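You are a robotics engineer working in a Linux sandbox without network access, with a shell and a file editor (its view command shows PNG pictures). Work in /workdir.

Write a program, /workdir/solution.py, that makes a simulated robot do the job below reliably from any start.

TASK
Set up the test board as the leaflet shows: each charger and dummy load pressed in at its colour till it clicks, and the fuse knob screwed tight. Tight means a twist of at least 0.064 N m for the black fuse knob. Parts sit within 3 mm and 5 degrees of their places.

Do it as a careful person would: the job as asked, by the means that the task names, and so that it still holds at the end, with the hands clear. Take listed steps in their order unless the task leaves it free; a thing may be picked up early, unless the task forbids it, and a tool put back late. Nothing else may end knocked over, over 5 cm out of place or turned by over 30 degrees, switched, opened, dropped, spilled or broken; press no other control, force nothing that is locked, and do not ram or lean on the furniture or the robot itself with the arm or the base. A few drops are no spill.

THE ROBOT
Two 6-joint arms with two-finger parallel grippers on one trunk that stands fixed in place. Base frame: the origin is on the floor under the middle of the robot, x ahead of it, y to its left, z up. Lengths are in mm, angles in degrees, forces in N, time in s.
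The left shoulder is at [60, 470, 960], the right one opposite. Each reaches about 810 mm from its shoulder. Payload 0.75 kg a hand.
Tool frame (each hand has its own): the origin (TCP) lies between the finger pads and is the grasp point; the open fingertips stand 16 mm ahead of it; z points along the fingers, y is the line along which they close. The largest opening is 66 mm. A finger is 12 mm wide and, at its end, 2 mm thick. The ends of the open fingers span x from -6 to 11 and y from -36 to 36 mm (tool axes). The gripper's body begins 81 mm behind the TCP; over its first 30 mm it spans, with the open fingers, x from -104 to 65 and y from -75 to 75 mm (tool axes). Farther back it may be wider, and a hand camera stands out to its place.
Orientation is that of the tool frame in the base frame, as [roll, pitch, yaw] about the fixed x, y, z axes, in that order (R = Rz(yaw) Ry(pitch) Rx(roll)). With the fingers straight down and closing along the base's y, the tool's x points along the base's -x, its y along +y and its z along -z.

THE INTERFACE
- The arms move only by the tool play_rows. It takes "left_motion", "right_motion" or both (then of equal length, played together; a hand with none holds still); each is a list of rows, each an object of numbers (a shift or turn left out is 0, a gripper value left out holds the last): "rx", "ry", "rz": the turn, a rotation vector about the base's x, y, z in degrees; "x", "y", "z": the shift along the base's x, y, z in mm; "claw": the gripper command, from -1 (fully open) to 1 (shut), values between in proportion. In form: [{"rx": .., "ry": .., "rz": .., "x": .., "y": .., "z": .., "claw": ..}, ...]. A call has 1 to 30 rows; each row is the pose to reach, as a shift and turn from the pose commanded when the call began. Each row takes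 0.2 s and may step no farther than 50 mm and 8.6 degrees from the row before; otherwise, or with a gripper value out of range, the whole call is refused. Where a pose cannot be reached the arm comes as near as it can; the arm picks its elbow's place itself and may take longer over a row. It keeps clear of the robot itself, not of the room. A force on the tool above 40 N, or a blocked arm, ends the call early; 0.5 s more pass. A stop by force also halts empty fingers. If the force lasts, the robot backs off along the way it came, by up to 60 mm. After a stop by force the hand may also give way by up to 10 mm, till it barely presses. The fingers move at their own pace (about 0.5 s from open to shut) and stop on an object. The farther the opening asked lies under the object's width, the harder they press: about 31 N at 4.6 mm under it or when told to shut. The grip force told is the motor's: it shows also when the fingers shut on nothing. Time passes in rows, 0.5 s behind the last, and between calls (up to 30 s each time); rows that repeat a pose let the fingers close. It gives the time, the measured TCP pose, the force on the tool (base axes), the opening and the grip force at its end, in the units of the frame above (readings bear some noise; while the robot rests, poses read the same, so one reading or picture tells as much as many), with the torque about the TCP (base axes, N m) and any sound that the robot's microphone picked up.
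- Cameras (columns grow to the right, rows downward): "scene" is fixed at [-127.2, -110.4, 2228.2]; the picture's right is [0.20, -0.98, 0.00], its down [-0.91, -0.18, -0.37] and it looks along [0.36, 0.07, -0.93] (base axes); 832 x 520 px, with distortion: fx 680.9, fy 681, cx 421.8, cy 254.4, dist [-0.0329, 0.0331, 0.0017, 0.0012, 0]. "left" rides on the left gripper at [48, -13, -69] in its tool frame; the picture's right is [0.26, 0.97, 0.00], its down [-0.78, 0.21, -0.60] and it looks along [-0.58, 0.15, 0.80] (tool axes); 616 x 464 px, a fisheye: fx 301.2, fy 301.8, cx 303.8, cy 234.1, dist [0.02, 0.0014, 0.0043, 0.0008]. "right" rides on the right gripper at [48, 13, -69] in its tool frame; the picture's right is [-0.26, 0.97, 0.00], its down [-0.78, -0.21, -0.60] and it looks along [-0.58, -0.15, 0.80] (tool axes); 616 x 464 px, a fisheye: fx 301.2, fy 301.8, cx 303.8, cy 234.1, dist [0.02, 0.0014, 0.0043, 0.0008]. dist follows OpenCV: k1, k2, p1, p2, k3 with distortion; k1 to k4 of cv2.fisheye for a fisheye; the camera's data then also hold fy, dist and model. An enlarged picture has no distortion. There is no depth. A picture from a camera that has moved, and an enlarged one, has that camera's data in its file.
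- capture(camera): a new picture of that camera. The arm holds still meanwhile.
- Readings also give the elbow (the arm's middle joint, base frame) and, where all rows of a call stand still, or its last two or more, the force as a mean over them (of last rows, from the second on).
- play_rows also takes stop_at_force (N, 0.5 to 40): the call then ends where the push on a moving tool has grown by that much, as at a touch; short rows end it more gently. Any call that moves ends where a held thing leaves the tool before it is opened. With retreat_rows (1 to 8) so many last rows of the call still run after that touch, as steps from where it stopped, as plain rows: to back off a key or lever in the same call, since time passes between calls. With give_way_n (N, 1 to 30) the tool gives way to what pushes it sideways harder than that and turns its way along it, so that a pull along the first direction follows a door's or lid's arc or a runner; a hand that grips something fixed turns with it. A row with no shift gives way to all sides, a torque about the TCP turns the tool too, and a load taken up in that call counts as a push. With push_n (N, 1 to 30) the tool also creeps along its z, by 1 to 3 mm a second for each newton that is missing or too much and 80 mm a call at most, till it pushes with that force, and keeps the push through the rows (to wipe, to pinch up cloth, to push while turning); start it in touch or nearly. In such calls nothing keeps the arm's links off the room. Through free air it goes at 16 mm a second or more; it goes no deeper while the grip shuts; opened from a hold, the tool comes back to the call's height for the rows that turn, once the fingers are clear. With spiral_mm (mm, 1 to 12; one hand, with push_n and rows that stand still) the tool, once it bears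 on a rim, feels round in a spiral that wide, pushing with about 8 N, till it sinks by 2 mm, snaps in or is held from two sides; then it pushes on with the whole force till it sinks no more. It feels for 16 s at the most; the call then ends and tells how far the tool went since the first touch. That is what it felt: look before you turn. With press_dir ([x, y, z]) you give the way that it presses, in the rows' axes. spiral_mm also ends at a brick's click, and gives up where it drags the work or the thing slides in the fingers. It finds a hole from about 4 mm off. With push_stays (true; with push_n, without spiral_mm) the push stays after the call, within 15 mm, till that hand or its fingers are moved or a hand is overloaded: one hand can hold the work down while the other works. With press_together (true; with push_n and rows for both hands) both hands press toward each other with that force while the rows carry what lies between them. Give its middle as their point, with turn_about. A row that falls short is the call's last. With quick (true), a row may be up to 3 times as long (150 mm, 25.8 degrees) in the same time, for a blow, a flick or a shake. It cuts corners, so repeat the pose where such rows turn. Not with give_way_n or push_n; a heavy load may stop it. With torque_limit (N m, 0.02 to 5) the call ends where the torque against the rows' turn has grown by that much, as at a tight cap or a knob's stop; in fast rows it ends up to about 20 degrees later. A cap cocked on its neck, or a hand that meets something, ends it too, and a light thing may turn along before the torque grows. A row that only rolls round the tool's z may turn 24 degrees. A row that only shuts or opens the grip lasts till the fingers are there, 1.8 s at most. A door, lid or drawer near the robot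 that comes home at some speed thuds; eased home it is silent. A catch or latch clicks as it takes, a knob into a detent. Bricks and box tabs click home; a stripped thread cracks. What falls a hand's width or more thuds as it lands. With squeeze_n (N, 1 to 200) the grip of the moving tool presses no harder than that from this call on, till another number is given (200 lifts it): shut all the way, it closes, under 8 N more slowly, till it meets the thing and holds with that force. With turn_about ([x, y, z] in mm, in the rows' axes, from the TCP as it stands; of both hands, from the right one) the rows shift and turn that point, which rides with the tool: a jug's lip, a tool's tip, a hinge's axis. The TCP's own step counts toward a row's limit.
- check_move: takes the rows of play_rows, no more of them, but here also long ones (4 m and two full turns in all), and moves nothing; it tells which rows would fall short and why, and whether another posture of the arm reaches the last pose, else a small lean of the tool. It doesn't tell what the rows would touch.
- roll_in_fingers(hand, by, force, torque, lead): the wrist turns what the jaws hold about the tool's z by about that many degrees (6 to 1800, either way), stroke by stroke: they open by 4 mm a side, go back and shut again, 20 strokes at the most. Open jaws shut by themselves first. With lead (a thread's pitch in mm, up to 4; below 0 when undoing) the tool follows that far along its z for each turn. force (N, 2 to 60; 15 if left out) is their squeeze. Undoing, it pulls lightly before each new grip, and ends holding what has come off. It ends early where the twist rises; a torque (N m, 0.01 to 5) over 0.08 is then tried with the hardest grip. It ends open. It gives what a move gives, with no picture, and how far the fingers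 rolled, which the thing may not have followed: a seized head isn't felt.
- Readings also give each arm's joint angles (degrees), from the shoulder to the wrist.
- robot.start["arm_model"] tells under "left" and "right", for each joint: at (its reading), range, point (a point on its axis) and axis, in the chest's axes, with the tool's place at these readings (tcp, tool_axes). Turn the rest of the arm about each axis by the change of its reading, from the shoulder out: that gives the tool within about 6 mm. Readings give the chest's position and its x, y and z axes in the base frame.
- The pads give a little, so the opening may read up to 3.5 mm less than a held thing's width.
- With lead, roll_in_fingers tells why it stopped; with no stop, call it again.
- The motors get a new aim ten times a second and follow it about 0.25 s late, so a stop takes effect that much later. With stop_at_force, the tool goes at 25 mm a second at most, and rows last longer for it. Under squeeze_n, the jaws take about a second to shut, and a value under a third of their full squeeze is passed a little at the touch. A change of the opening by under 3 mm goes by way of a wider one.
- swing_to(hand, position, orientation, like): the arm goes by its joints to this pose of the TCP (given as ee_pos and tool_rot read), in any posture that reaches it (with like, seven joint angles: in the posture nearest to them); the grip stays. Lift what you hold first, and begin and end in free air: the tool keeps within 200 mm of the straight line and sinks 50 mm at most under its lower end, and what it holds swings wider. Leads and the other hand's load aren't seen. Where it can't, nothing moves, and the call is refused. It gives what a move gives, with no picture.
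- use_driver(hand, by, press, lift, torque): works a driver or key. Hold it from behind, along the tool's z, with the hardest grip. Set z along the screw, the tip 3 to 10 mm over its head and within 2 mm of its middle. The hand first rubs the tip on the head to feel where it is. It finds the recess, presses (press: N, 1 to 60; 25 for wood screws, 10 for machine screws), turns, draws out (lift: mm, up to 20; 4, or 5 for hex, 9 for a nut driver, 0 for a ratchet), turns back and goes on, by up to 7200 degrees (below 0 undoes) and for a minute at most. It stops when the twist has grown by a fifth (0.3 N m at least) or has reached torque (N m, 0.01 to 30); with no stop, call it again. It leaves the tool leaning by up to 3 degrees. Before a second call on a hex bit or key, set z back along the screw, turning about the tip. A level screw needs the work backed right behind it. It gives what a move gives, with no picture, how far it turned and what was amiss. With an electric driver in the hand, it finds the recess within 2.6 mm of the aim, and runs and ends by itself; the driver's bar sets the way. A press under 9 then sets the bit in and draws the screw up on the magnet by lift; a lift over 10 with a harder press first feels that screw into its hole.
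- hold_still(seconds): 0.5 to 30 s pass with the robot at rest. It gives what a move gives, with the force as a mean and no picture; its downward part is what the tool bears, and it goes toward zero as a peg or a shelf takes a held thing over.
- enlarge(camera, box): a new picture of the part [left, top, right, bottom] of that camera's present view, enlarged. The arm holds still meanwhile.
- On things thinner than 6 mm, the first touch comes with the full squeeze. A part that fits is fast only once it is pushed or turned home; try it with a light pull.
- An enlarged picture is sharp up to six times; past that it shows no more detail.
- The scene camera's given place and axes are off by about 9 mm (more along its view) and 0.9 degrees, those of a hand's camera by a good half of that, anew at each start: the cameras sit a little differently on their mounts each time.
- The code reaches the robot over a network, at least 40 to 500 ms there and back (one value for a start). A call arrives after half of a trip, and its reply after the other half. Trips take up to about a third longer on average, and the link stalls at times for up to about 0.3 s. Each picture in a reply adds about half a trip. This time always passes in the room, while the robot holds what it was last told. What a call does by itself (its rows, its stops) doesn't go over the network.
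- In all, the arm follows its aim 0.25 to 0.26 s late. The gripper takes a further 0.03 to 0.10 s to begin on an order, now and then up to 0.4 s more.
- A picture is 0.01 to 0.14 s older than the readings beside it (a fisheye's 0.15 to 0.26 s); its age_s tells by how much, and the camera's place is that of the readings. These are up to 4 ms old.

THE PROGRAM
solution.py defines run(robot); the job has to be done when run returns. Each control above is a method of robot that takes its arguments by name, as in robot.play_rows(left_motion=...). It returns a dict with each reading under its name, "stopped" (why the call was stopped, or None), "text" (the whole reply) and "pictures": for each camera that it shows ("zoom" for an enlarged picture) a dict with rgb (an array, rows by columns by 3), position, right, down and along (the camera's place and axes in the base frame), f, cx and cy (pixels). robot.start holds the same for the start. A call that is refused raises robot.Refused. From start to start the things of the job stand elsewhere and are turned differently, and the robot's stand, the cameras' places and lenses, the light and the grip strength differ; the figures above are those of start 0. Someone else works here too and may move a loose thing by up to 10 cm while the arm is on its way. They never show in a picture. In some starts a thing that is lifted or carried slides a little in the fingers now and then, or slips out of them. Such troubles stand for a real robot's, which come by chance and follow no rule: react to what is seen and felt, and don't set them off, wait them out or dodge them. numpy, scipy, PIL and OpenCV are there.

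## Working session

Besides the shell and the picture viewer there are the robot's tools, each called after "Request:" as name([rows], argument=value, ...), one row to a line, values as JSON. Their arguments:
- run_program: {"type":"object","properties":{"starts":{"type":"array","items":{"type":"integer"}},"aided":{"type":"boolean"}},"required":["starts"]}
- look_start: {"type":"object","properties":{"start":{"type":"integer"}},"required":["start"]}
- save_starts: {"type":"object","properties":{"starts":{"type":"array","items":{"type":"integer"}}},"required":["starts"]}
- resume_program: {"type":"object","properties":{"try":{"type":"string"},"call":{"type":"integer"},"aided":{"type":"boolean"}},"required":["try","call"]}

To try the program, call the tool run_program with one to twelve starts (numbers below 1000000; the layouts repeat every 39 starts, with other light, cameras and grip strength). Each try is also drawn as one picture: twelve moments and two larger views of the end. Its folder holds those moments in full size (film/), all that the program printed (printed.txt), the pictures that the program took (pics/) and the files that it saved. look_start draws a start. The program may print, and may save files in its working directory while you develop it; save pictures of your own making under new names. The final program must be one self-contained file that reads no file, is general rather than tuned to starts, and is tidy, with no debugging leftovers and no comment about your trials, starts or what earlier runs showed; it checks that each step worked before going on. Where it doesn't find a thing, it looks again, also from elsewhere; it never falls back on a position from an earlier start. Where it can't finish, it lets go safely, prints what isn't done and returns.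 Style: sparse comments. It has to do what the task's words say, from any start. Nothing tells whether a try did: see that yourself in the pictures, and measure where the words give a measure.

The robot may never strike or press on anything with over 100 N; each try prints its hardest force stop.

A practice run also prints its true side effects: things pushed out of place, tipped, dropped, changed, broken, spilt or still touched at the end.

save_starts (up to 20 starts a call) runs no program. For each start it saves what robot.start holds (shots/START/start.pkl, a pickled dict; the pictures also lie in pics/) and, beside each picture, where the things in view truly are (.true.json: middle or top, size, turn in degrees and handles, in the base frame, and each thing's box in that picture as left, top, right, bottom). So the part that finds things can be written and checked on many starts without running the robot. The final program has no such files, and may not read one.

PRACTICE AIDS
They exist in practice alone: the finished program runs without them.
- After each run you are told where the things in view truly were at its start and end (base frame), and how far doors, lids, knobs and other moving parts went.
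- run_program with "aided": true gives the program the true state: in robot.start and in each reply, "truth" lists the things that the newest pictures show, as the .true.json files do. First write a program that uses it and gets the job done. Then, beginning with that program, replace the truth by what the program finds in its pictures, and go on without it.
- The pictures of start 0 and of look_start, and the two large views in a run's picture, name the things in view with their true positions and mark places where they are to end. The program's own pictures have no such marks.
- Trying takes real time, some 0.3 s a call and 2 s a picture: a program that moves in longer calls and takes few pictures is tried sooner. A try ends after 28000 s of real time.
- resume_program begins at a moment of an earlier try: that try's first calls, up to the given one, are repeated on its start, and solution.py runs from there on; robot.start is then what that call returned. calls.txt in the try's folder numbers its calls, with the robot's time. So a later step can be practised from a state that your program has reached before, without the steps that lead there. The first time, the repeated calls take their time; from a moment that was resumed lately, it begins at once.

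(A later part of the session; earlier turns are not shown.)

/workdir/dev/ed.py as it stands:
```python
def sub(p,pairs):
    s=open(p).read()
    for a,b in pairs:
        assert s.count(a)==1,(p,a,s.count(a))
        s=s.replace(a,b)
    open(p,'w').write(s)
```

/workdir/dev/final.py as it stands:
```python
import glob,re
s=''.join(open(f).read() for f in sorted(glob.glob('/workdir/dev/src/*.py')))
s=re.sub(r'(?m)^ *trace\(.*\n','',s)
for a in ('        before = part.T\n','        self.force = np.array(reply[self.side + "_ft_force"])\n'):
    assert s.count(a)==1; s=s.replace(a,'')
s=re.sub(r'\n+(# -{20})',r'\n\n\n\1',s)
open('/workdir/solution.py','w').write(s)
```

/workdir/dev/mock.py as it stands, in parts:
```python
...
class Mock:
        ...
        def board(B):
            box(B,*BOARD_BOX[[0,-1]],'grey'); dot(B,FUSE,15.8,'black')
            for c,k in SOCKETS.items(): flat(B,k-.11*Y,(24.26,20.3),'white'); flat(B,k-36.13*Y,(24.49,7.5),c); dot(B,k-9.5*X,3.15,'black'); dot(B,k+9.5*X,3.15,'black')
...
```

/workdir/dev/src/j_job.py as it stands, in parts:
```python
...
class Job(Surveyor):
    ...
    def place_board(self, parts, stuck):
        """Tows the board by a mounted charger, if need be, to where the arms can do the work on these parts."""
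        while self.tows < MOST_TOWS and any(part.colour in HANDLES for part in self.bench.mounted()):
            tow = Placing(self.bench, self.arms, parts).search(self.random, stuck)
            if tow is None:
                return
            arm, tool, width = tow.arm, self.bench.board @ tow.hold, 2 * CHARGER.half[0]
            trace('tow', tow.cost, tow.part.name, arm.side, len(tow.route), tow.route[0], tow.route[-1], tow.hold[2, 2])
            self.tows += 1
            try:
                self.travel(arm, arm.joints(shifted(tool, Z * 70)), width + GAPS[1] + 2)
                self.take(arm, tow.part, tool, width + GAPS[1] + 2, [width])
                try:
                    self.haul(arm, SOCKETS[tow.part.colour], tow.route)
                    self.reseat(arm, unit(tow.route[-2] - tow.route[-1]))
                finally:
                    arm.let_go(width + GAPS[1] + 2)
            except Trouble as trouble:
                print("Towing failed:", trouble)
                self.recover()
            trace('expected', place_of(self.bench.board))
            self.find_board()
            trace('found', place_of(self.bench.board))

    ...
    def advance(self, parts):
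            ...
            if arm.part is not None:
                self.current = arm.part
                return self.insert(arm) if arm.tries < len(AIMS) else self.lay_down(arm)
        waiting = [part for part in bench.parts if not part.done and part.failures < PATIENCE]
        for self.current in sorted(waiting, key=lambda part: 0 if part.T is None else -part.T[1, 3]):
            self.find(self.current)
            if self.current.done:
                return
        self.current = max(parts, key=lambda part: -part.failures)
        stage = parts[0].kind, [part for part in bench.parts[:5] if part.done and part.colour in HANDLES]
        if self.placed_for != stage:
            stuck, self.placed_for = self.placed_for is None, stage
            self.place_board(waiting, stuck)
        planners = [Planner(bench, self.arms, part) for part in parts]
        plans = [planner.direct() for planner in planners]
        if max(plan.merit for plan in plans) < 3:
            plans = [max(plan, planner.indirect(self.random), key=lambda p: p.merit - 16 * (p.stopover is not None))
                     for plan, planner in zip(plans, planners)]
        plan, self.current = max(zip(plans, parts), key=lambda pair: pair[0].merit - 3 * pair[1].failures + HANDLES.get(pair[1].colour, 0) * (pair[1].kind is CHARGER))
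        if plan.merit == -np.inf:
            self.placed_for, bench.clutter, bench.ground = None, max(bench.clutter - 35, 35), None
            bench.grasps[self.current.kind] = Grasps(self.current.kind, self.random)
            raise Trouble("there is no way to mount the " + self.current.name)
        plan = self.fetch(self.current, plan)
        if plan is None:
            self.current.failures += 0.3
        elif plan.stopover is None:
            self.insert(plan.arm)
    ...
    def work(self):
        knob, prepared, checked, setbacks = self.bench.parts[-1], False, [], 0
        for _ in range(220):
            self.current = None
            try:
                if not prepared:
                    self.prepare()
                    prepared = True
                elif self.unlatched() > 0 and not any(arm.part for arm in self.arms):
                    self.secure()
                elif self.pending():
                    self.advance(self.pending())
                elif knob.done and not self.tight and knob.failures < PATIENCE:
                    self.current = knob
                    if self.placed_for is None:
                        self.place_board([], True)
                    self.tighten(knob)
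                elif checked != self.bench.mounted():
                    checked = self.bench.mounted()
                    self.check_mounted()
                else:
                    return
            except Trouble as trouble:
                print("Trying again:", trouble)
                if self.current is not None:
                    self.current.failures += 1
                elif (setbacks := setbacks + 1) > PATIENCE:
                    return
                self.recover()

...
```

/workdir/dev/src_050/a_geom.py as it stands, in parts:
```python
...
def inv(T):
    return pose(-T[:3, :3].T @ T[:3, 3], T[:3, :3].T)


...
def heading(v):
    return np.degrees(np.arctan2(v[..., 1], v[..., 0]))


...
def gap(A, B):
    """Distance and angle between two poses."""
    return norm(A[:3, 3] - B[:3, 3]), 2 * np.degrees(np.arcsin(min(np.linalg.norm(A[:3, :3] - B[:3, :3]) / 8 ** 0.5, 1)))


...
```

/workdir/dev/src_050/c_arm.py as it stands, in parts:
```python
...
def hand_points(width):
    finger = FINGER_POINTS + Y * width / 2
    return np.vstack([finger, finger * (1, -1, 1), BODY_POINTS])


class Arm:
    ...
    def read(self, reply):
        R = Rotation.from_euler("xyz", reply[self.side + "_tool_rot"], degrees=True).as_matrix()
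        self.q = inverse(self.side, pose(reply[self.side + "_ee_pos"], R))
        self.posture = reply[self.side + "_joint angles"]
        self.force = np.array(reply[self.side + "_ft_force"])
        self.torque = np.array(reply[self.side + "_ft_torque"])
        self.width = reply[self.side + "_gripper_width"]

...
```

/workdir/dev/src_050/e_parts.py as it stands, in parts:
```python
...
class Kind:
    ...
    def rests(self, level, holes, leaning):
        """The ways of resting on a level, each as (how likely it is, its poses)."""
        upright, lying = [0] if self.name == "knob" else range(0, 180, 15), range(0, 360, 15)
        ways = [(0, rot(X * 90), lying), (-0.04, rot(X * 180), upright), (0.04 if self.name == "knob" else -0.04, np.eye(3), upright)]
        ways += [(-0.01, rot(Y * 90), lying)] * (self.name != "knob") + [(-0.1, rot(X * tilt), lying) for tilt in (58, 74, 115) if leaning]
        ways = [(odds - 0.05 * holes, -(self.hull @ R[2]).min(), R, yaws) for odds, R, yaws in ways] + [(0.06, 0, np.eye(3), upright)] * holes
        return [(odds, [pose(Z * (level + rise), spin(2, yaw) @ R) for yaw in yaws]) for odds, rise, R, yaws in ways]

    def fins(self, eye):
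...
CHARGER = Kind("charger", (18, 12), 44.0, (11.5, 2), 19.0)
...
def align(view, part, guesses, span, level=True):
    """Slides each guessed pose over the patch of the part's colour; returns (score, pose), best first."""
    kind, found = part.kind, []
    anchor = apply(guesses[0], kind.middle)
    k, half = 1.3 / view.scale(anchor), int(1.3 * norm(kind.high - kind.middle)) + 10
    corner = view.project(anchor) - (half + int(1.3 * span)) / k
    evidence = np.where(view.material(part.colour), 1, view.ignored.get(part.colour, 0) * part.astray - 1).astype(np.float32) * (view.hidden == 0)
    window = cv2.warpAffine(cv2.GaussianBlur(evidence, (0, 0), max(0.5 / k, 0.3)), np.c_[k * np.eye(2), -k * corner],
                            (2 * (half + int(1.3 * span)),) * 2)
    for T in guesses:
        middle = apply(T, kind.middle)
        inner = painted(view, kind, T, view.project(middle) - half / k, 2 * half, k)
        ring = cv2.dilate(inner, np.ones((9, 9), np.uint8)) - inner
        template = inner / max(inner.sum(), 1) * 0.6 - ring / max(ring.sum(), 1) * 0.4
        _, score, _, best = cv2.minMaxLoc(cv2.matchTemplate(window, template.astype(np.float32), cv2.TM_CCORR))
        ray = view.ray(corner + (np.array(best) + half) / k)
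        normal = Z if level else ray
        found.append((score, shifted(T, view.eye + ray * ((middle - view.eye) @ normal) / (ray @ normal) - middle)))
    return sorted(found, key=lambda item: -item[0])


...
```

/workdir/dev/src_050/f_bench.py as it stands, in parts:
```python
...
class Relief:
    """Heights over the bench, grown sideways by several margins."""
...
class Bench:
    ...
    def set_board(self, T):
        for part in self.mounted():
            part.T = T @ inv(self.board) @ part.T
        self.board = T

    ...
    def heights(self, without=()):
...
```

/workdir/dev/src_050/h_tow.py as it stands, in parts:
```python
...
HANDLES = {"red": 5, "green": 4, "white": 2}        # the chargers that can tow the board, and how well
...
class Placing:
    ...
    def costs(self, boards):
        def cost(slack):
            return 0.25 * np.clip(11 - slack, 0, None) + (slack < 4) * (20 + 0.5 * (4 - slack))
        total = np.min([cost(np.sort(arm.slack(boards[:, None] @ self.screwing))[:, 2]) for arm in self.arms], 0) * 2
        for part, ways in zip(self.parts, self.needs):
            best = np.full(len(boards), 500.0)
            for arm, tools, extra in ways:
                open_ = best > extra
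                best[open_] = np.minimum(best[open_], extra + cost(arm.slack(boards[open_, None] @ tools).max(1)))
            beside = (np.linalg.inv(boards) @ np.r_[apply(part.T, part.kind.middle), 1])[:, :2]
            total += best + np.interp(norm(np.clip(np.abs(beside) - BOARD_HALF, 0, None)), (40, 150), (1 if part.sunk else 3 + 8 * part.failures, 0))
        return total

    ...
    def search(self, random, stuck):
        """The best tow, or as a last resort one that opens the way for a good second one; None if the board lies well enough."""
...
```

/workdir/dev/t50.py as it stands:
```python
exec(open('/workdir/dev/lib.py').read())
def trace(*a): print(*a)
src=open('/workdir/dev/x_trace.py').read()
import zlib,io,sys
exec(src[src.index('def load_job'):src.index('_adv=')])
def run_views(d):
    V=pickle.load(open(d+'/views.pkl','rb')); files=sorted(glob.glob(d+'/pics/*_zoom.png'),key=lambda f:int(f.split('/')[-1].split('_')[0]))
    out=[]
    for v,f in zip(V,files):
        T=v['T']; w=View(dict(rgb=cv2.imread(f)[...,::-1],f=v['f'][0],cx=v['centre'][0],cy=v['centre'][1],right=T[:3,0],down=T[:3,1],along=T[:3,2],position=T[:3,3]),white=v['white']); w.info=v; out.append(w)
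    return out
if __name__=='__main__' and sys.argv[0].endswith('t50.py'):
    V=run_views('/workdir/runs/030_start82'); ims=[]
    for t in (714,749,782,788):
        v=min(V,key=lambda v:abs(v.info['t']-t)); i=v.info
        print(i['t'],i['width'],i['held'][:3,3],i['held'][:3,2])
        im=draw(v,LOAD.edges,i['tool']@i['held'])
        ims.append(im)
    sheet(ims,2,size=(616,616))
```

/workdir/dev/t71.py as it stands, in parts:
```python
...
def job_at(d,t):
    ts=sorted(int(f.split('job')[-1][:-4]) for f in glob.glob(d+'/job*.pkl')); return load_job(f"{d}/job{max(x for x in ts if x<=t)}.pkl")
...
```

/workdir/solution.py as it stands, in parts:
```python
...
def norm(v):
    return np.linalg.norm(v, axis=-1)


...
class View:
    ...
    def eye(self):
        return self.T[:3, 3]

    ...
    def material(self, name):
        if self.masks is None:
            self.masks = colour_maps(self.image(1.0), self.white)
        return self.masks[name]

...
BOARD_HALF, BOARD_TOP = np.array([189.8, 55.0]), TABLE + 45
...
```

```bash
cd /workdir/dev; PYTHONPATH=. python3 - <<'EOF'
from ed import sub
sub('src/j_job.py',[("""        plan, self.current = max(zip(plans, parts), key=lambda pair: pair[0].merit - 3 * pair[1].failures + HANDLES.get(pair[1].colour, 0) * (pair[1].kind is CHARGER))
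""","""        first = np.argmax([plan.merit - 3 * part.failures + HANDLES.get(part.colour, 0) * (part.kind is CHARGER)
                           for plan, part in zip(plans, parts)])
        plan, self.current = plans[first], parts[first]
"""),
("""            except Trouble as trouble:
                print("Trying again:\"""","""            except (Trouble, ValueError, cv2.error) as trouble:
                print("Trying again:\""""),
("self.current = max(parts, key=lambda part: -part.failures)","self.current = min(parts, key=lambda part: part.failures)"),
])
sub('src/g_plan.py',[]) 
sub('src/h_tow.py',[("""            total += best + np.interp(norm(np.clip(np.abs(beside) - BOARD_HALF, 0, None)), (40, 150), (1 if part.sunk else 3 + 8 * part.failures, 0))
""","""            room = norm(np.clip(np.abs(beside) - BOARD_HALF, 0, None))
            total += best + np.interp(room, (40, 150), (1 if part.sunk else 3 + 8 * part.failures, 0))
""")])
sub('src/e_parts.py',[("""        ways = [(odds - 0.05 * holes, -(self.hull @ R[2]).min(), R, yaws) for odds, R, yaws in ways] + [(0.06, 0, np.eye(3), upright)] * holes
""","""        ways = [(odds - 0.05 * holes, -(self.hull @ R[2]).min(), R, yaws) for odds, R, yaws in ways]
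        ways += [(0.06, 0, np.eye(3), upright)] * holes
"""),
("""    evidence = np.where(view.material(part.colour), 1, view.ignored.get(part.colour, 0) * part.astray - 1).astype(np.float32) * (view.hidden == 0)
""","""    evidence = np.where(view.material(part.colour), 1, view.ignored.get(part.colour, 0) * part.astray - 1)
    evidence = evidence.astype(np.float32) * (view.hidden == 0)
""")])
EOF
./build.sh x_trace.py; ./m_all.sh 0 3 4 5 7 12 18 28 29 34 | cut -c1-200; python3 final.py; cp -r src src_051; cd ..; python3 -m py_compile solution.py; cp solution.py dev/final_051.py; md5sum solution.py; grep -n '#\|"""' solution.py | cut -c1-190
```

```text
2243 ../solution.py
0 OK  cpu 11 t 787 pics 53 tows 2 grips 16  {'black knob could not be lined up': 1}
3 OK  cpu 11 t 770 pics 57 tows 1 grips 16  {'black knob did not go home': 1}
4 OK  cpu 12 t 780 pics 50 tows 3 grips 16  
5 OK  cpu 12 t 758 pics 55 tows 1 grips 15  {'black knob could not be lined up': 1}
7 OK  cpu 14 t 894 pics 59 tows 2 grips 17 {'table': 21, 'block': 6} {'black knob did not go home': 2, 'black knob could not be lined up': 2, 'black knob did not find its hole': 1}
12 OK  cpu 11 t 789 pics 53 tows 1 grips 14  {'black knob could not be lined up': 4}
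18 OK  cpu 24 t 783 pics 49 tows 4 grips 16  {'black knob did not go home': 1}
28 OK  cpu 9 t 631 pics 46 tows 1 grips 13  {'seat of red load was not where it should be': 1}
29 OK  cpu 14 t 735 pics 51 tows 3 grips 16 {'clutter': 14} {'there is no way to mount blue charger': 2}
34 OK  cpu 10 t 674 pics 48 tows 1 grips 14  {'there is no way to mount blue charger': 1}
a40813f5929434ac04595b5ce3dc0b3b  solution.py
1:"""Sets up the charger test board: chargers first, then dummy loads, then the fuse knob."""
20:    """A step did not work and may be tried again."""
24:    """An arm has not moved, for want of a clear way."""
27:# ---------------------------------------------------------------- geometry
85:    """The smallest rotation vector that takes direction a to b."""
90:    """Distance and angle between two poses."""
98:# ---------------------------------------------------------------- pictures and edge fitting
101:    """A picture with its camera; T takes camera coordinates to the base frame."""
133:        """The direction of a pixel of an enlarged picture."""
141:        """Pixels per millimetre at a point."""
162:        """The same view, showing nothing but one material."""
176:        """The pixels covered by the convex hull of the points."""
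200:# An edge is an array of rows: point, tangent, sense, group. Seen from outside, the sense is
201:# +1 where the left of the tangent is brighter, -1 where it is darker, and 0 where either may be.
228:    """Looks across each edge point for the nearest strong step in the picture."""
255:    """A pose found in pictures, with the share of edge points that agree with it."""
270:    """Moves the model's pose till its edges lie on those of the pictures.
273:    may differ from the prior, as shifts along and turns about the given axes."""
299:# ---------------------------------------------------------------- arms
305:FRICTION = np.array([0.22, 0.65, 0.42, 0.13, 0.1, 0.28])     # lag of a moving joint, degrees
307:STIFFNESS = np.array([80, 200, 200, 60, 80, 17.0])          # N m per radian
308:PACE = np.array([0.21, 0.21, 0.21, 0.15, 0.15, 0.13])        # rows per degree
311:ZOOM_FIELD = np.array([255.0, 195])                         # how far from a picture's centre zooms reach
312:PAD = np.array([4.0, 0, 11])                                # middle of the pads' touch, in the tool's frame
320:    """Rotation matrices about y (axis 1) or z (axis 2) for any array of angles."""
331:    """Elbow, wrist and tool pose for joint angles (last axis)."""
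348:    """Joint angles (elbow up, wrist bent forward) for tool poses; a stretched elbow where out of reach."""
361:    """Fingers down, leaning by tilt toward the heading yaw, then rolled about their own axis."""
365:# Sections of a finger (z, then the extent in x and in y) and boxes around the rest of the hand, in the tool's frame.
372:    """Points on the surface of a box."""
395:    """One arm, with what has been learned about its base, joint offsets, camera mount and friction."""
441:        """Millimetres of a point that rides on the tool, and degrees of turn, per degree of each joint."""
446:        """Roughly in degrees, how far tool poses keep from the limits of joints and reach, from the trunk and from the shelf."""
454:        """Plays joint commands as rows, with one opening for all or one for each; returns why the robot stopped, if it did."""
479:        """Makes the robot's commanded pose a known one, which it isn't at the start or after a stop."""
487:        """How far the command must be ahead of joints that move that way; the shoulder's grows with its load."""
492:        """Moves along joint positions, leading each joint by its sag and friction."""
506:        """Joint positions along the straight line to a pose."""
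521:        """Raises the hand straight up, slowly at first."""
530:        """Corrects in small steps, each with few joints, till the tool's point is where the pose puts it.
532:        within gives the tolerances across the direction glide and in height."""
549:        """How far the joints' commands must lead for a point of the tool to push with that force."""
557:        """Takes the strain out of the joints, but for a light push down."""
567:        """Points on the hand and on what it holds, in the tool's frame."""
578:        """The share of the points that the camera would see from each of the tool poses."""
587:        """An enlarged picture around the points."""
600:        """Gives a view its camera's place as it is known now, and hides the fingers in it."""
606:# ---------------------------------------------------------------- colours
609:    """Warmth, coolness and lightness as logarithms, so that shade changes only the last."""
615:    """How white would look in a picture, judged from the wood of the bench."""
623:    """Masks of the materials on the bench."""
639:    """A view laid flat on a level, as a grid over the base frame's x (rows) and y (columns)."""
651:        """The best places (x, y, yaw) for a flat pattern; paint(x, y) gives each material's weights."""
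668:# ---------------------------------------------------------------- the board
705:    """How white looks in a view, taken from the plates of the sockets."""
711:    """The best fit of the board anywhere on the bench, or around a place where it should be."""
721:    """Fits the arms' errors to sightings (view, board in the camera's frame); returns the board's place."""
737:# ---------------------------------------------------------------- the parts
743:    """Marks on which side of each edge the middle of its solid lies."""
749:    """The edges of a rounded box that show from the eye."""
766:    """The two sides of an upright rod, and those parts of its rims that show from the eye."""
787:    """The shape of a part. Its frame lies in the middle of the face that seats, with z up and x along the wider side."""
802:        """The ways of resting on a level, each as (how likely it is, its poses)."""
811:        """The rims of a load's cooling fins, which are brighter than the gaps between them."""
837:        """The edges as they show against any background."""
849:    """The coloured surface of a part, drawn k times as large as in the view."""
862:    """Slides each guessed pose over the patch of the part's colour; returns (score, pose), best first."""
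884:    """Fits a part's outline to the patch of its colour, then all its edges to the picture."""
899:    """The best fit of a resting part, either way round; flat and leaning tell how far it may be from the guesses."""
918:    """The pose of a part between the fingers: as it was taken, unless it has plainly slid or swung about their closing line."""
933:    """The best (score, fit) for a part that shows around a pixel and rests on one of the levels."""
952:    """A thing to be mounted; T is where it was last seen, and seat where it belongs on the board.
954:    One that is astray may lie anywhere, even on the board or on the leaflet."""
963:# ---------------------------------------------------------------- the bench
997:    """Heights over the bench, grown sideways by several margins."""
1004:        """The widest margin that the points keep at each tool pose, or 0."""
1015:    """Where the things are, and which parts of the bench have been seen bare."""
1033:        """The convex pieces of all known things."""
1060:        """The levels on which something that shows at a pixel may rest, and whether they have holes."""
1069:        """The middles of the patches of colour that could be this part."""
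1086:        """The same view without the colours of the board, the tape roll and the parts already mounted, and without sheen on black."""
1106:        """What could be the parts in the views, as (score, part, fit), the likeliest first."""
1118:        """Takes in wide views. Parts that stand plainly in a block are known from them; the rest get leads."""
1138:        """Finds a part in a close view, in whatever way it rests."""
1145:        """Corrects a part's pose in a close view; if it isn't there, it may be elsewhere in the picture."""
1155:        """Whether a mounted part can be made out in its seat."""
1176:        """What isn't known counts as tall, and as rising farther back, where it joins the things behind and beside the bench."""
1195:# ---------------------------------------------------------------- grasps
1197:GAPS = (14.0, 8.0)              # how much wider than the part the fingers open
1198:LEANS = (0, 12, 24, 34, 41, 48, 55, 70, 90, 110, 125, 135, 143)     # of the hand against the part's axis
1199:SPOTS = {CHARGER: [(28, 3), (34, 5), (21, 4), (38, 6), (13, 4), (7, 5)],        # where the pads touch: how high, and how far aside
1201:STEEPEST = 56                   # the most that the hand leans at the board
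1205:    """How good it is to bring the hand down to tool poses around things of these spans, and how far to open it."""
1220:    """The ways to hold a kind of part. Those that don't fit the board serve to move the part to a better place."""
1223:        """With a random generator, the grasps that don't fit the board are varied a little."""
1241:        """A skewed hand turns the lying part as the fingers close."""
1253:        """For each wanted grasp of a part at T: the merit, tool pose and opening of the best way to apply it."""
1267:    """How to take a part; onward rates each grasp for what follows, which may be a stopover on the bench."""
1278:    """The pose of a part that rests flat, freed of its small errors in tilt and height, and the latter error."""
1288:    """Chooses grasps for one part among the things as they stand."""
1309:        """Poses in which the part would rest well clear of everything else."""
1320:        """The best way to lay the part down so that it can then be taken to the board."""
1336:        """The best of the poses for the part as the arm now holds it, with the opening to let go of it; or None."""
1345:    """Upright tool poses over the knob, in the board's frame; at no turn the hand's taller side faces the loads."""
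1349:# ---------------------------------------------------------------- moving the board
1352:HANDLES = {"red": 5, "green": 4, "white": 2}        # the chargers that can tow the board, and how well
1353:FEET = 172.0                    # from the board's middle to the feet at either end
1354:MOST_TWIST = 8.0                # N m that towing may ask of an arm's waist
1358:    """The board's poses when a point of it is drawn a short way; the feet at the other end trail behind."""
1365:    """Roughly what it takes to draw that point along the directions way."""
1373:    """A way to move the board to the pose goal; hold is the tool's pose in the board's frame, and route the way of the charger."""
1383:    """Judges places of the board by how well the arms could do the remaining work there."""
1394:        """The tool poses, in the board's frame, that hold a seated part and keep clear of its neighbours."""
1408:        """How the part could be brought to its seat, as (arm, tool poses, added cost)."""
1435:        """Ways with one bend for a point of the board: directions, board poses, and how far the board has room."""
1446:        """The way to tow the board by a mounted charger that the judge finds cheapest, if it is below the given cost."""
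1479:        """The best tow, or as a last resort one that opens the way for a good second one; None if the board lies well enough."""
1491:# ---------------------------------------------------------------- moving about and looking
1499:    """A square grid of points around a centre."""
1505:    """Moves the arms about and keeps track of what is on the bench."""
1513:        """Ways from joint positions into freer air, each as (straight part, further positions)."""
1525:        """Takes an arm to joint positions on a way that keeps clear of everything; the other arm makes room."""
1550:        """Clear and reachable tool poses that face the points, with the share of them that each shows."""
1563:        """A picture of the points from straight above, or at a slant from any side, which gets round glare."""
1579:        """Looks at the board from postures that differ as much as can be."""
1599:        """Finds the board, learns from it how the arms and their cameras truly stand, and finds everything else."""
1623:        """Looks at the board anew, first around the place where it should be; returns the view."""
1640:        """Takes a close look at how a part rests where it seems to be."""
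1647:        """Whether the part shows in its seat, in the given view or in any of some closer ones."""
1654:        """Makes sure of a part's pose: follows its leads, and looks for more near its last place and all over the bench."""
1677:# ---------------------------------------------------------------- the job
1679:PATIENCE = 20                   # failures allowed for each part
1680:AIMS = (0, 0, 1.3, -1.3)        # how far aside to aim, try by try with one grasp
1682:FUSE_LENGTH = 11.0              # of the knob's stem, up to its thread
1683:THREAD = 4.0                    # how far the knob sinks as it is screwed in
1684:FULL_TURN = 720                 # the degrees that this takes at least
1685:TIGHT = 0.09                    # N m over the twist of the free-running knob; 0.064 is asked for
1686:KNOB_SQUEEZES = (12, 22, 30)    # N: to run the knob in, to tighten it till the fingers slip, and if they slip too soon
1687:PUSHES = {CHARGER: (21, 25), LOAD: (17, 21), KNOB: (4, 4)}      # N, at least and at most
1697:    # The board
1700:        """Draws the gripped board along a route, leading the soft joints by as much force as it proves to need."""
1728:        """Presses the gripped charger down and back upright, since towing pries it up a little."""
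1733:        """Tows the board by a mounted charger, if need be, to where the arms can do the work on these parts."""
1753:    # Taking and laying down
1756:        """Lowers the fingers from above a tool pose and closes them on the part, which should be of a width between these."""
1771:        """Looks from above the grasp and takes the part; returns the plan used, or None if the part has been moved."""
1803:        """Finds how the part sits between the fingers, in a picture that also shows some more points."""
1838:    # Mounting
1841:        """Where the part's seat is, as seen in a close view."""
1860:        """How many mounted plugs have come loose: each one clicks as it takes and pops as it gives way."""
1864:        """Presses with the least of the forces, then harder till the arm has heard so many clicks in all; tells whether it has."""
1874:        """A tool pose over the entry from which the held part doesn't hide its seat."""
1882:        """Leads the held part's stem into its hole and presses the part home."""
1893:            """Passes a rim by a turn of the shoulder alone, so that no other joint's friction can spoil the aim."""
1918:        """Puts the held part into its seat, or lays it down if it can't get there as it is held."""
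1943:        """Presses on the top of a mounted part that may have come loose."""
1960:        """How far the mounted knob is from where it should be, judged by the board around it."""
1978:        """Screws the knob in by strokes of the wrist alone, till the fingers slip on it."""
2022:    # The order of the work
2031:        """Looks whether the topmost plug of each colour is still in its seat; any that isn't is to be mounted again."""
2041:        """Presses the plugs home again, beginning with those nearest to the hand that was last at work."""
2051:        """Brings the hands up into free air after something went wrong."""
2068:        """Takes the next step with one of the parts."""
2106:        """The parts of the leaflet's earliest step that isn't finished."""
2143:        """Lays down what is still held, takes the hands away and tells how the job stands."""
```

View /workdir/runs/050_start332/film.png

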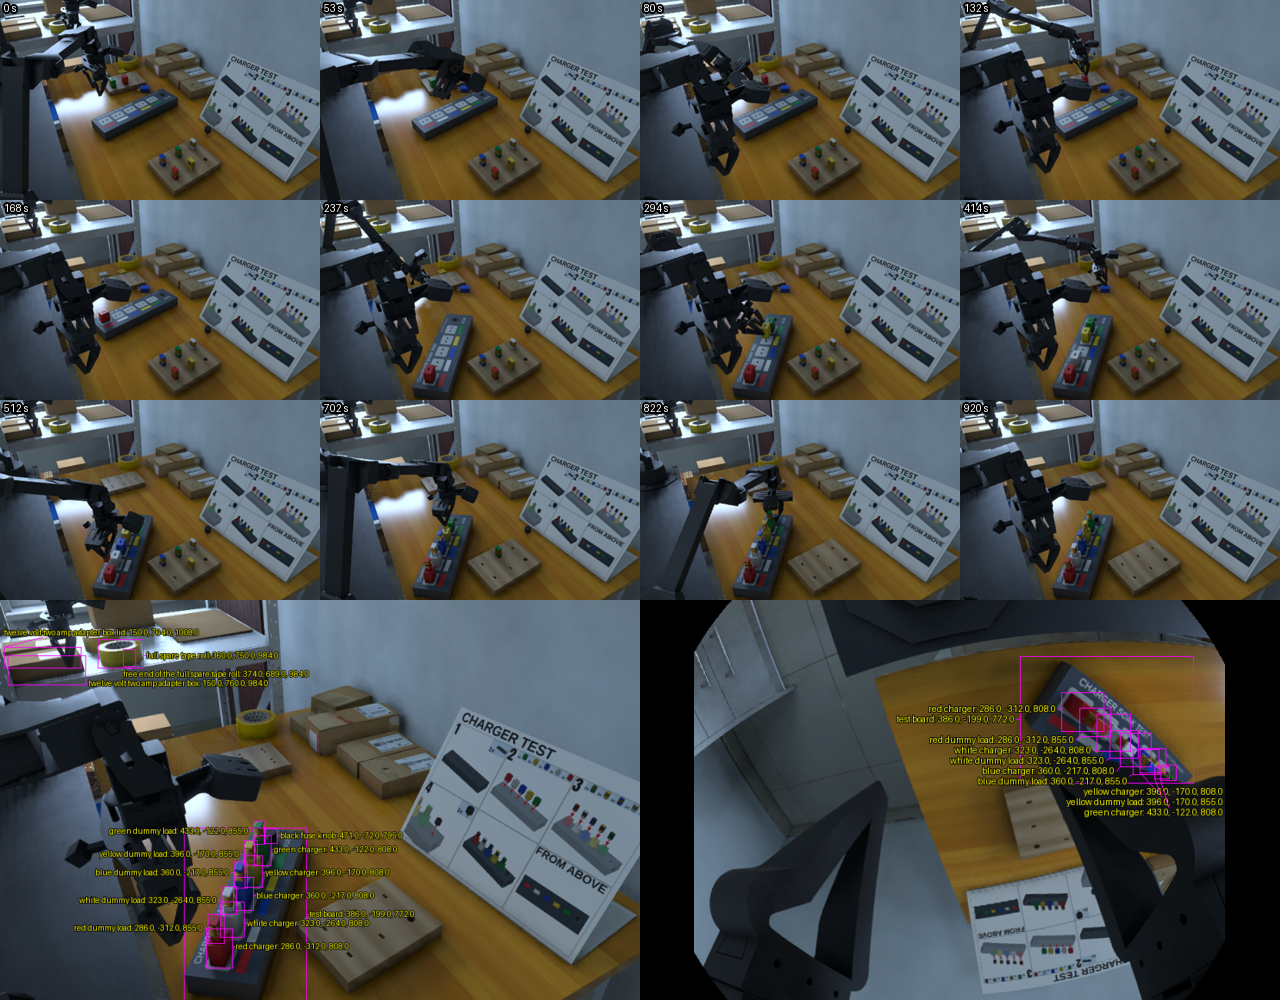

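```bash
cd /workdir; for d in runs/049_* runs/050_*; do echo "== $d"; grep -E "^[0-9]+ (tow|SOUND.*pop|expected|found)" $d/trace.txt | cut -c1-130; done
```

```text
== runs/049_start277
149 tow 139.88 red charger right 17 [472.61 -1.95 795. ] [ 331.01 -195.38 795. ] -0.91
193 expected [ 458.68 -117.58 35.22]
195 found [ 458.07 -110.79 37. ]
260 tow 23.52 green charger left 8 [523.93 -48.64 795. ] [443.81 19.23 795. ] -0.83
288 expected [408.37 -62.59 60.03]
297 found [410.68 -62.42 58.53]
297 tow 17.12 red charger right 10 [ 323.84 -185.13 795. ] [ 319.16 -316.22 795. ] -1.00
329 expected [ 385.11 -175.42 67.79]
332 found [ 382.13 -168.7 69.37]
== runs/049_start281
174 tow 39.89 green charger left 9 [502.27 43.57 795. ] [489.95 162.94 795. ] -0.83
208 expected [399.54 158.85 -2.03]
210 found [401.88 161.37 -5.03]
252 tow 32.25 white charger right 14 [313.1 179.22 795. ] [309.88 -15.76 795. ] -0.75
299 expected [390.55 28.15 35.22]
309 found [392.33 29.91 34.39]
309 tow 29.91 white charger left 3 [312.42 -12.67 795. ] [306.69 16.78 795. ] -1.00
335 expected [388.9 52.56 27.1 ]
337 found [388.18 52.26 28.27]
== runs/049_start291
163 tow 97.52 red charger right 12 [388.14 -91.56 795. ] [ 277.59 -214.05 795. ] -1.00
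202 expected [ 401.43 -128.35 38.62]
204 found [ 402.58 -125.35 39.64]
243 tow 19.30 green charger left 6 [465.51 -60.24 795. ] [409.48 -10.39 795. ] -0.83
270 expected [369.09 -88.6 55.97]
277 found [371.95 -88.09 54.62]
363 tow 11.86 red charger right 6 [ 276.93 -204.59 795. ] [ 275.12 -279.57 795. ] -1.00
394 expected [ 354.69 -152.34 61.28]
398 found [ 352.18 -148.63 62.63]
== runs/049_start294
168 tow 20.25 green charger right 16 [477.78 108.53 795. ] [362.5 -83.83 795. ] -0.67
218 expected [ 442.2 -41.93 -158.76]
221 found [ 443.36 -41.41 -160.44]
== runs/049_start299
159 tow 108.08 red charger left 15 [487.55 -42.04 795. ] [319.72 84.18 795. ] -0.91
199 expected [466.17 118.41 16.93]
202 found [468.78 116.22 15.78]
202 tow 23.85 red charger right 29 [321.72 85.04 795. ] [ 347.02 -334.18 795. ] -0.91
263 expected [ 410.49 -199.44 69.02]
266 found [ 401.34 -192.32 72.22]
== runs/049_start302
160 tow 31.86 red charger left 5 [623.57 125.29 795. ] [679.62 103.87 795. ] -0.67
186 expected [ 551.44 26.02 -145.1 ]
190 found [ 548.67 28.82 -144.83]
304 tow 25.03 green charger left 17 [480.86 -31.19 795. ] [323.35 120.59 795. ] -0.91
344 expected [412.75 119.8 173.59]
346 found [412.63 117.8 174.77]
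346 tow 13.45 white charger left 4 [501.34 99.64 795. ] [499.64 54.67 795. ] -0.91
377 expected [416.56 86.42 165.02]
380 found [416.29 88.44 165.69]
== runs/049_start307
144 tow 9.81 green charger left 6 [406.36 -26.93 795. ] [337.6 3.03 795. ] -0.98
179 expected [427.29 -3.27 168.3 ]
187 found [429.15 -3.27 168.66]
== runs/049_start311
164 tow 26.71 green charger left 5 [410.24 105.04 795. ] [356.5 131.72 795. ] -1.00
193 expected [442.94 107.43 158.51]
195 found [446.66 107.88 157.89]
== runs/050_start319
151 tow 22.11 red charger right 20 [320.94 152.2 795. ] [ 271.04 -126.01 795. ] -0.83
198 expected [389.91 -32.68 41.75]
200 found [386.96 -25.29 43.97]
== runs/050_start332
163 tow 18.21 red charger right 22 [365.2 -18.6 795. ] [ 288.39 -314.47 795. ] -1.00
216 expected [ 392.02 -205.54 50.34]
220 found [ 388.72 -198.32 52.49]
== runs/050_start334
173 tow 10.70 green charger right 12 [367.91 78.22 795. ] [323.9 -70.07 795. ] -0.91
216 expected [ 395.95 -16.4 -149.64]
219 found [ 397.48 -14.22 -150.84]
== runs/050_start335
316 tow 40.34 green charger left 3 [597.09 77.19 795. ] [608.43 49.42 795. ] -0.67
347 expected [530.93 8.27 21.72]
350 found [530.93 10.9 22.87]
350 tow 13.21 red charger right 20 [388.83 -38.18 795. ] [ 279.73 -299.47 795. ] -1.00
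398 expected [ 389.52 -193.63 47.56]
401 found [ 387.64 -187.68 49.44]
== runs/050_start336
141 tow 18.70 white charger left 4 [527.09 16.77 795. ] [546.33 -23.9 795. ] -0.83
166 expected [ 462.7 -56.29 -153.64]
175 found [ 463.89 -52.89 -152.72]
== runs/050_start337
== runs/050_start339
162 tow 17.75 green charger left 6 [415.5 130.32 795. ] [356.74 103.33 795. ] -1.00
199 expected [443.26 78.67 157.36]
202 found [445.92 77.62 156.05]
== runs/050_start340
160 tow 17.78 green charger left 20 [503.48 -49.28 795. ] [328.52 150.94 795. ] -0.83
200 expected [420.61 137.03 162.93]
203 found [421.51 135.88 163.52]
203 tow 14.89 green charger left 3 [332.36 151.82 795. ] [328.87 181.61 795. ] -1.00
225 expected [413.95 160.34 156.68]
227 found [414.86 158.69 157.6 ]
```

```bash
cd /workdir/dev; cat > t119.py <<'EOF'
exec(open('/workdir/dev/t71.py').read().split("if sys.argv[0]")[0])
from multiprocessing import Pool
trace=lambda *a:None
class Homing(Placing):
    def costs(self,boards):
        away=inv(self.bench.home)@boards
        return 0.5*np.clip(norm(away[:,:2,3])-15,0,None)+np.clip(np.abs(heading(away[:,:3,0]))-12,0,None)
def one(d):
    ts=sorted(int(f.split('job')[-1][:-4]) for f in glob.glob(d+'/job*.pkl')); home=job_at(d,ts[0]).bench.board; job=job_at(d,ts[-1]); b=job.bench; b.home=home
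    for p in b.parts: p.done,p.held,p.T=True,False,b.board@p.seat
    for a in job.arms: a.part=None
    out=[d[-3:],np.round(gap(b.board,home))]; t=time.time()
    for k in range(5):
        if np.all(np.array(gap(b.board,home))<(40,24)): out.append('HOME'); break
        tow=Homing(b,job.arms,[]).search(job.random,True)
        if tow is None: out.append('STUCK'); break
        room=Relief(b.heights([tow.part]),(1,2,3,4,6,8),2.5).room((b.board@tow.hold)[None],hand_points(46))
        b.set_board(tow.goal); out.append('%s %s tilt %.0f room %d -> %s'%(tow.part.colour,tow.arm.side,np.degrees(np.arccos(-tow.hold[2,2])),room[0],np.round(gap(b.board,home))))
    return out+['%.0fs'%(time.time()-t)]
with Pool(2) as P:
    for o in P.imap(one,sorted(glob.glob('/workdir/runs/04[6789]*')+glob.glob('/workdir/runs/050*'))): print(*o,sep=' | ')
EOF
OMP_NUM_THREADS=1 OPENBLAS_NUM_THREADS=1 timeout 500 python3 t119.py
```

```text
226 | [98. 19.] | green right tilt 12 room 1 -> [13.  2.] | HOME | 0s
227 | [174.  41.] | green left tilt 0 room 1 -> [77. 20.] | red right tilt 12 room 1 -> [17. 27.] | green left tilt 12 room 1 -> [14. 17.] | HOME | 1s
228 | [113.   7.] | green right tilt 0 room 1 -> [13.  4.] | HOME | 0s
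230 | [102.  14.] | green left tilt 0 room 1 -> [9. 1.] | HOME | 0s
231 | [72.  1.] | green left tilt 12 room 1 -> [12.  1.] | HOME | 0s
232 | [121.  35.] | green right tilt 24 room 4 -> [14.  1.] | HOME | 0s
245 | [133.  37.] | white left tilt 24 room 3 -> [15.  8.] | HOME | 0s
248 | [294.  23.] | green right tilt 12 room 1 -> [201.  10.] | red right tilt 24 room 4 -> [17. 21.] | HOME | 1s
238 | [307.  53.] | red right tilt 24 room 3 -> [44. 77.] | green left tilt 41 room 6 -> [20. 58.] | red right tilt 24 room 3 -> [17. 47.] | green left tilt 41 room 6 -> [17. 38.] | white left tilt 41 room 6 -> [13. 28.] | 1s
242 | [48. 59.] | white right tilt 24 room 3 -> [15. 45.] | green left tilt 24 room 3 -> [15. 36.] | white left tilt 24 room 3 -> [19. 26.] | green left tilt 34 room 6 -> [20. 13.] | HOME | 1s
249 | [266.  28.] | white right tilt 24 room 3 -> [14.  8.] | HOME | 0s
250 | [114.   3.] | green right tilt 12 room 1 -> [14.  7.] | HOME | 0s
255 | [187.  28.] | green right tilt 41 room 6 -> [14.  7.] | HOME | 0s
260 | [314.  16.] | red right tilt 24 room 1 -> [28. 19.] | HOME | 0s
263 | [113.  13.] | green right tilt 24 room 3 -> [13.  6.] | HOME | 0s
268 | [69.  7.] | green left tilt 24 room 3 -> [14.  2.] | HOME | 0s
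242 | [35. 55.] | red right tilt 12 room 1 -> [15. 47.] | green left tilt 24 room 3 -> [15. 37.] | white left tilt 12 room 1 -> [17. 27.] | green left tilt 34 room 6 -> [18. 17.] | HOME | 1s
260 | [318.  21.] | red right tilt 0 room 1 -> [102.  13.] | green left tilt 34 room 4 -> [21. 14.] | HOME | 1s
263 | [120.  16.] | green right tilt 24 room 3 -> [11.  2.] | HOME | 0s
268 | [68.  7.] | green left tilt 12 room 1 -> [15.  1.] | HOME | 0s
270 | [78.  2.] | green left tilt 24 room 3 -> [3. 0.] | HOME | 0s
271 | [120.  35.] | green right tilt 24 room 3 -> [15.  1.] | HOME | 0s
272 | [85.  0.] | green left tilt 0 room 1 -> [11.  1.] | HOME | 0s
273 | [156.  25.] | red left tilt 24 room 3 -> [14. 11.] | HOME | 0s
277 | [308.  54.] | white right tilt 24 room 3 -> [134.  45.] | green left tilt 34 room 4 -> [48. 21.] | green left tilt 55 room 6 -> [25. 16.] | HOME | 1s
281 | [39. 56.] | white right tilt 24 room 3 -> [16. 47.] | green left tilt 24 room 3 -> [14. 37.] | white left tilt 12 room 1 -> [16. 27.] | green left tilt 24 room 1 -> [14. 17.] | HOME | 1s
291 | [212.  31.] | red right tilt 0 room 1 -> [75. 33.] | green left tilt 34 room 4 -> [15. 11.] | HOME | 1s
294 | [183.  36.] | green right tilt 41 room 6 -> [14.  2.] | HOME | 0s
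299 | [321.  22.] | white right tilt 41 room 6 -> [53. 16.] | green left tilt 24 room 4 -> [20.  3.] | HOME | 1s
302 | [110.  58.] | green right tilt 24 room 3 -> [48.  4.] | green right tilt 24 room 4 -> [14. 13.] | HOME | 1s
307 | [72.  4.] | green left tilt 12 room 1 -> [14.  0.] | HOME | 0s
311 | [57.  2.] | green left tilt 0 room 1 -> [12.  1.] | HOME | 0s
319 | [186.  44.] | white right tilt 41 room 6 -> [10.  6.] | HOME | 0s
332 | [237.  41.] | white right tilt 24 room 3 -> [ 9. 11.] | HOME | 0s
334 | [127.  23.] | green right tilt 24 room 1 -> [12.  5.] | HOME | 0s
335 | [253.  21.] | red right tilt 0 room 1 -> [13. 10.] | HOME | 0s
336 | [28.  9.] | HOME | 0s
337 | [0. 0.] | HOME | 0s
339 | [52.  9.] | green left tilt 0 room 1 -> [6. 2.] | HOME | 0s
340 | [214.  58.] | green left tilt 34 room 4 -> [10. 10.] | HOME | 0s
```

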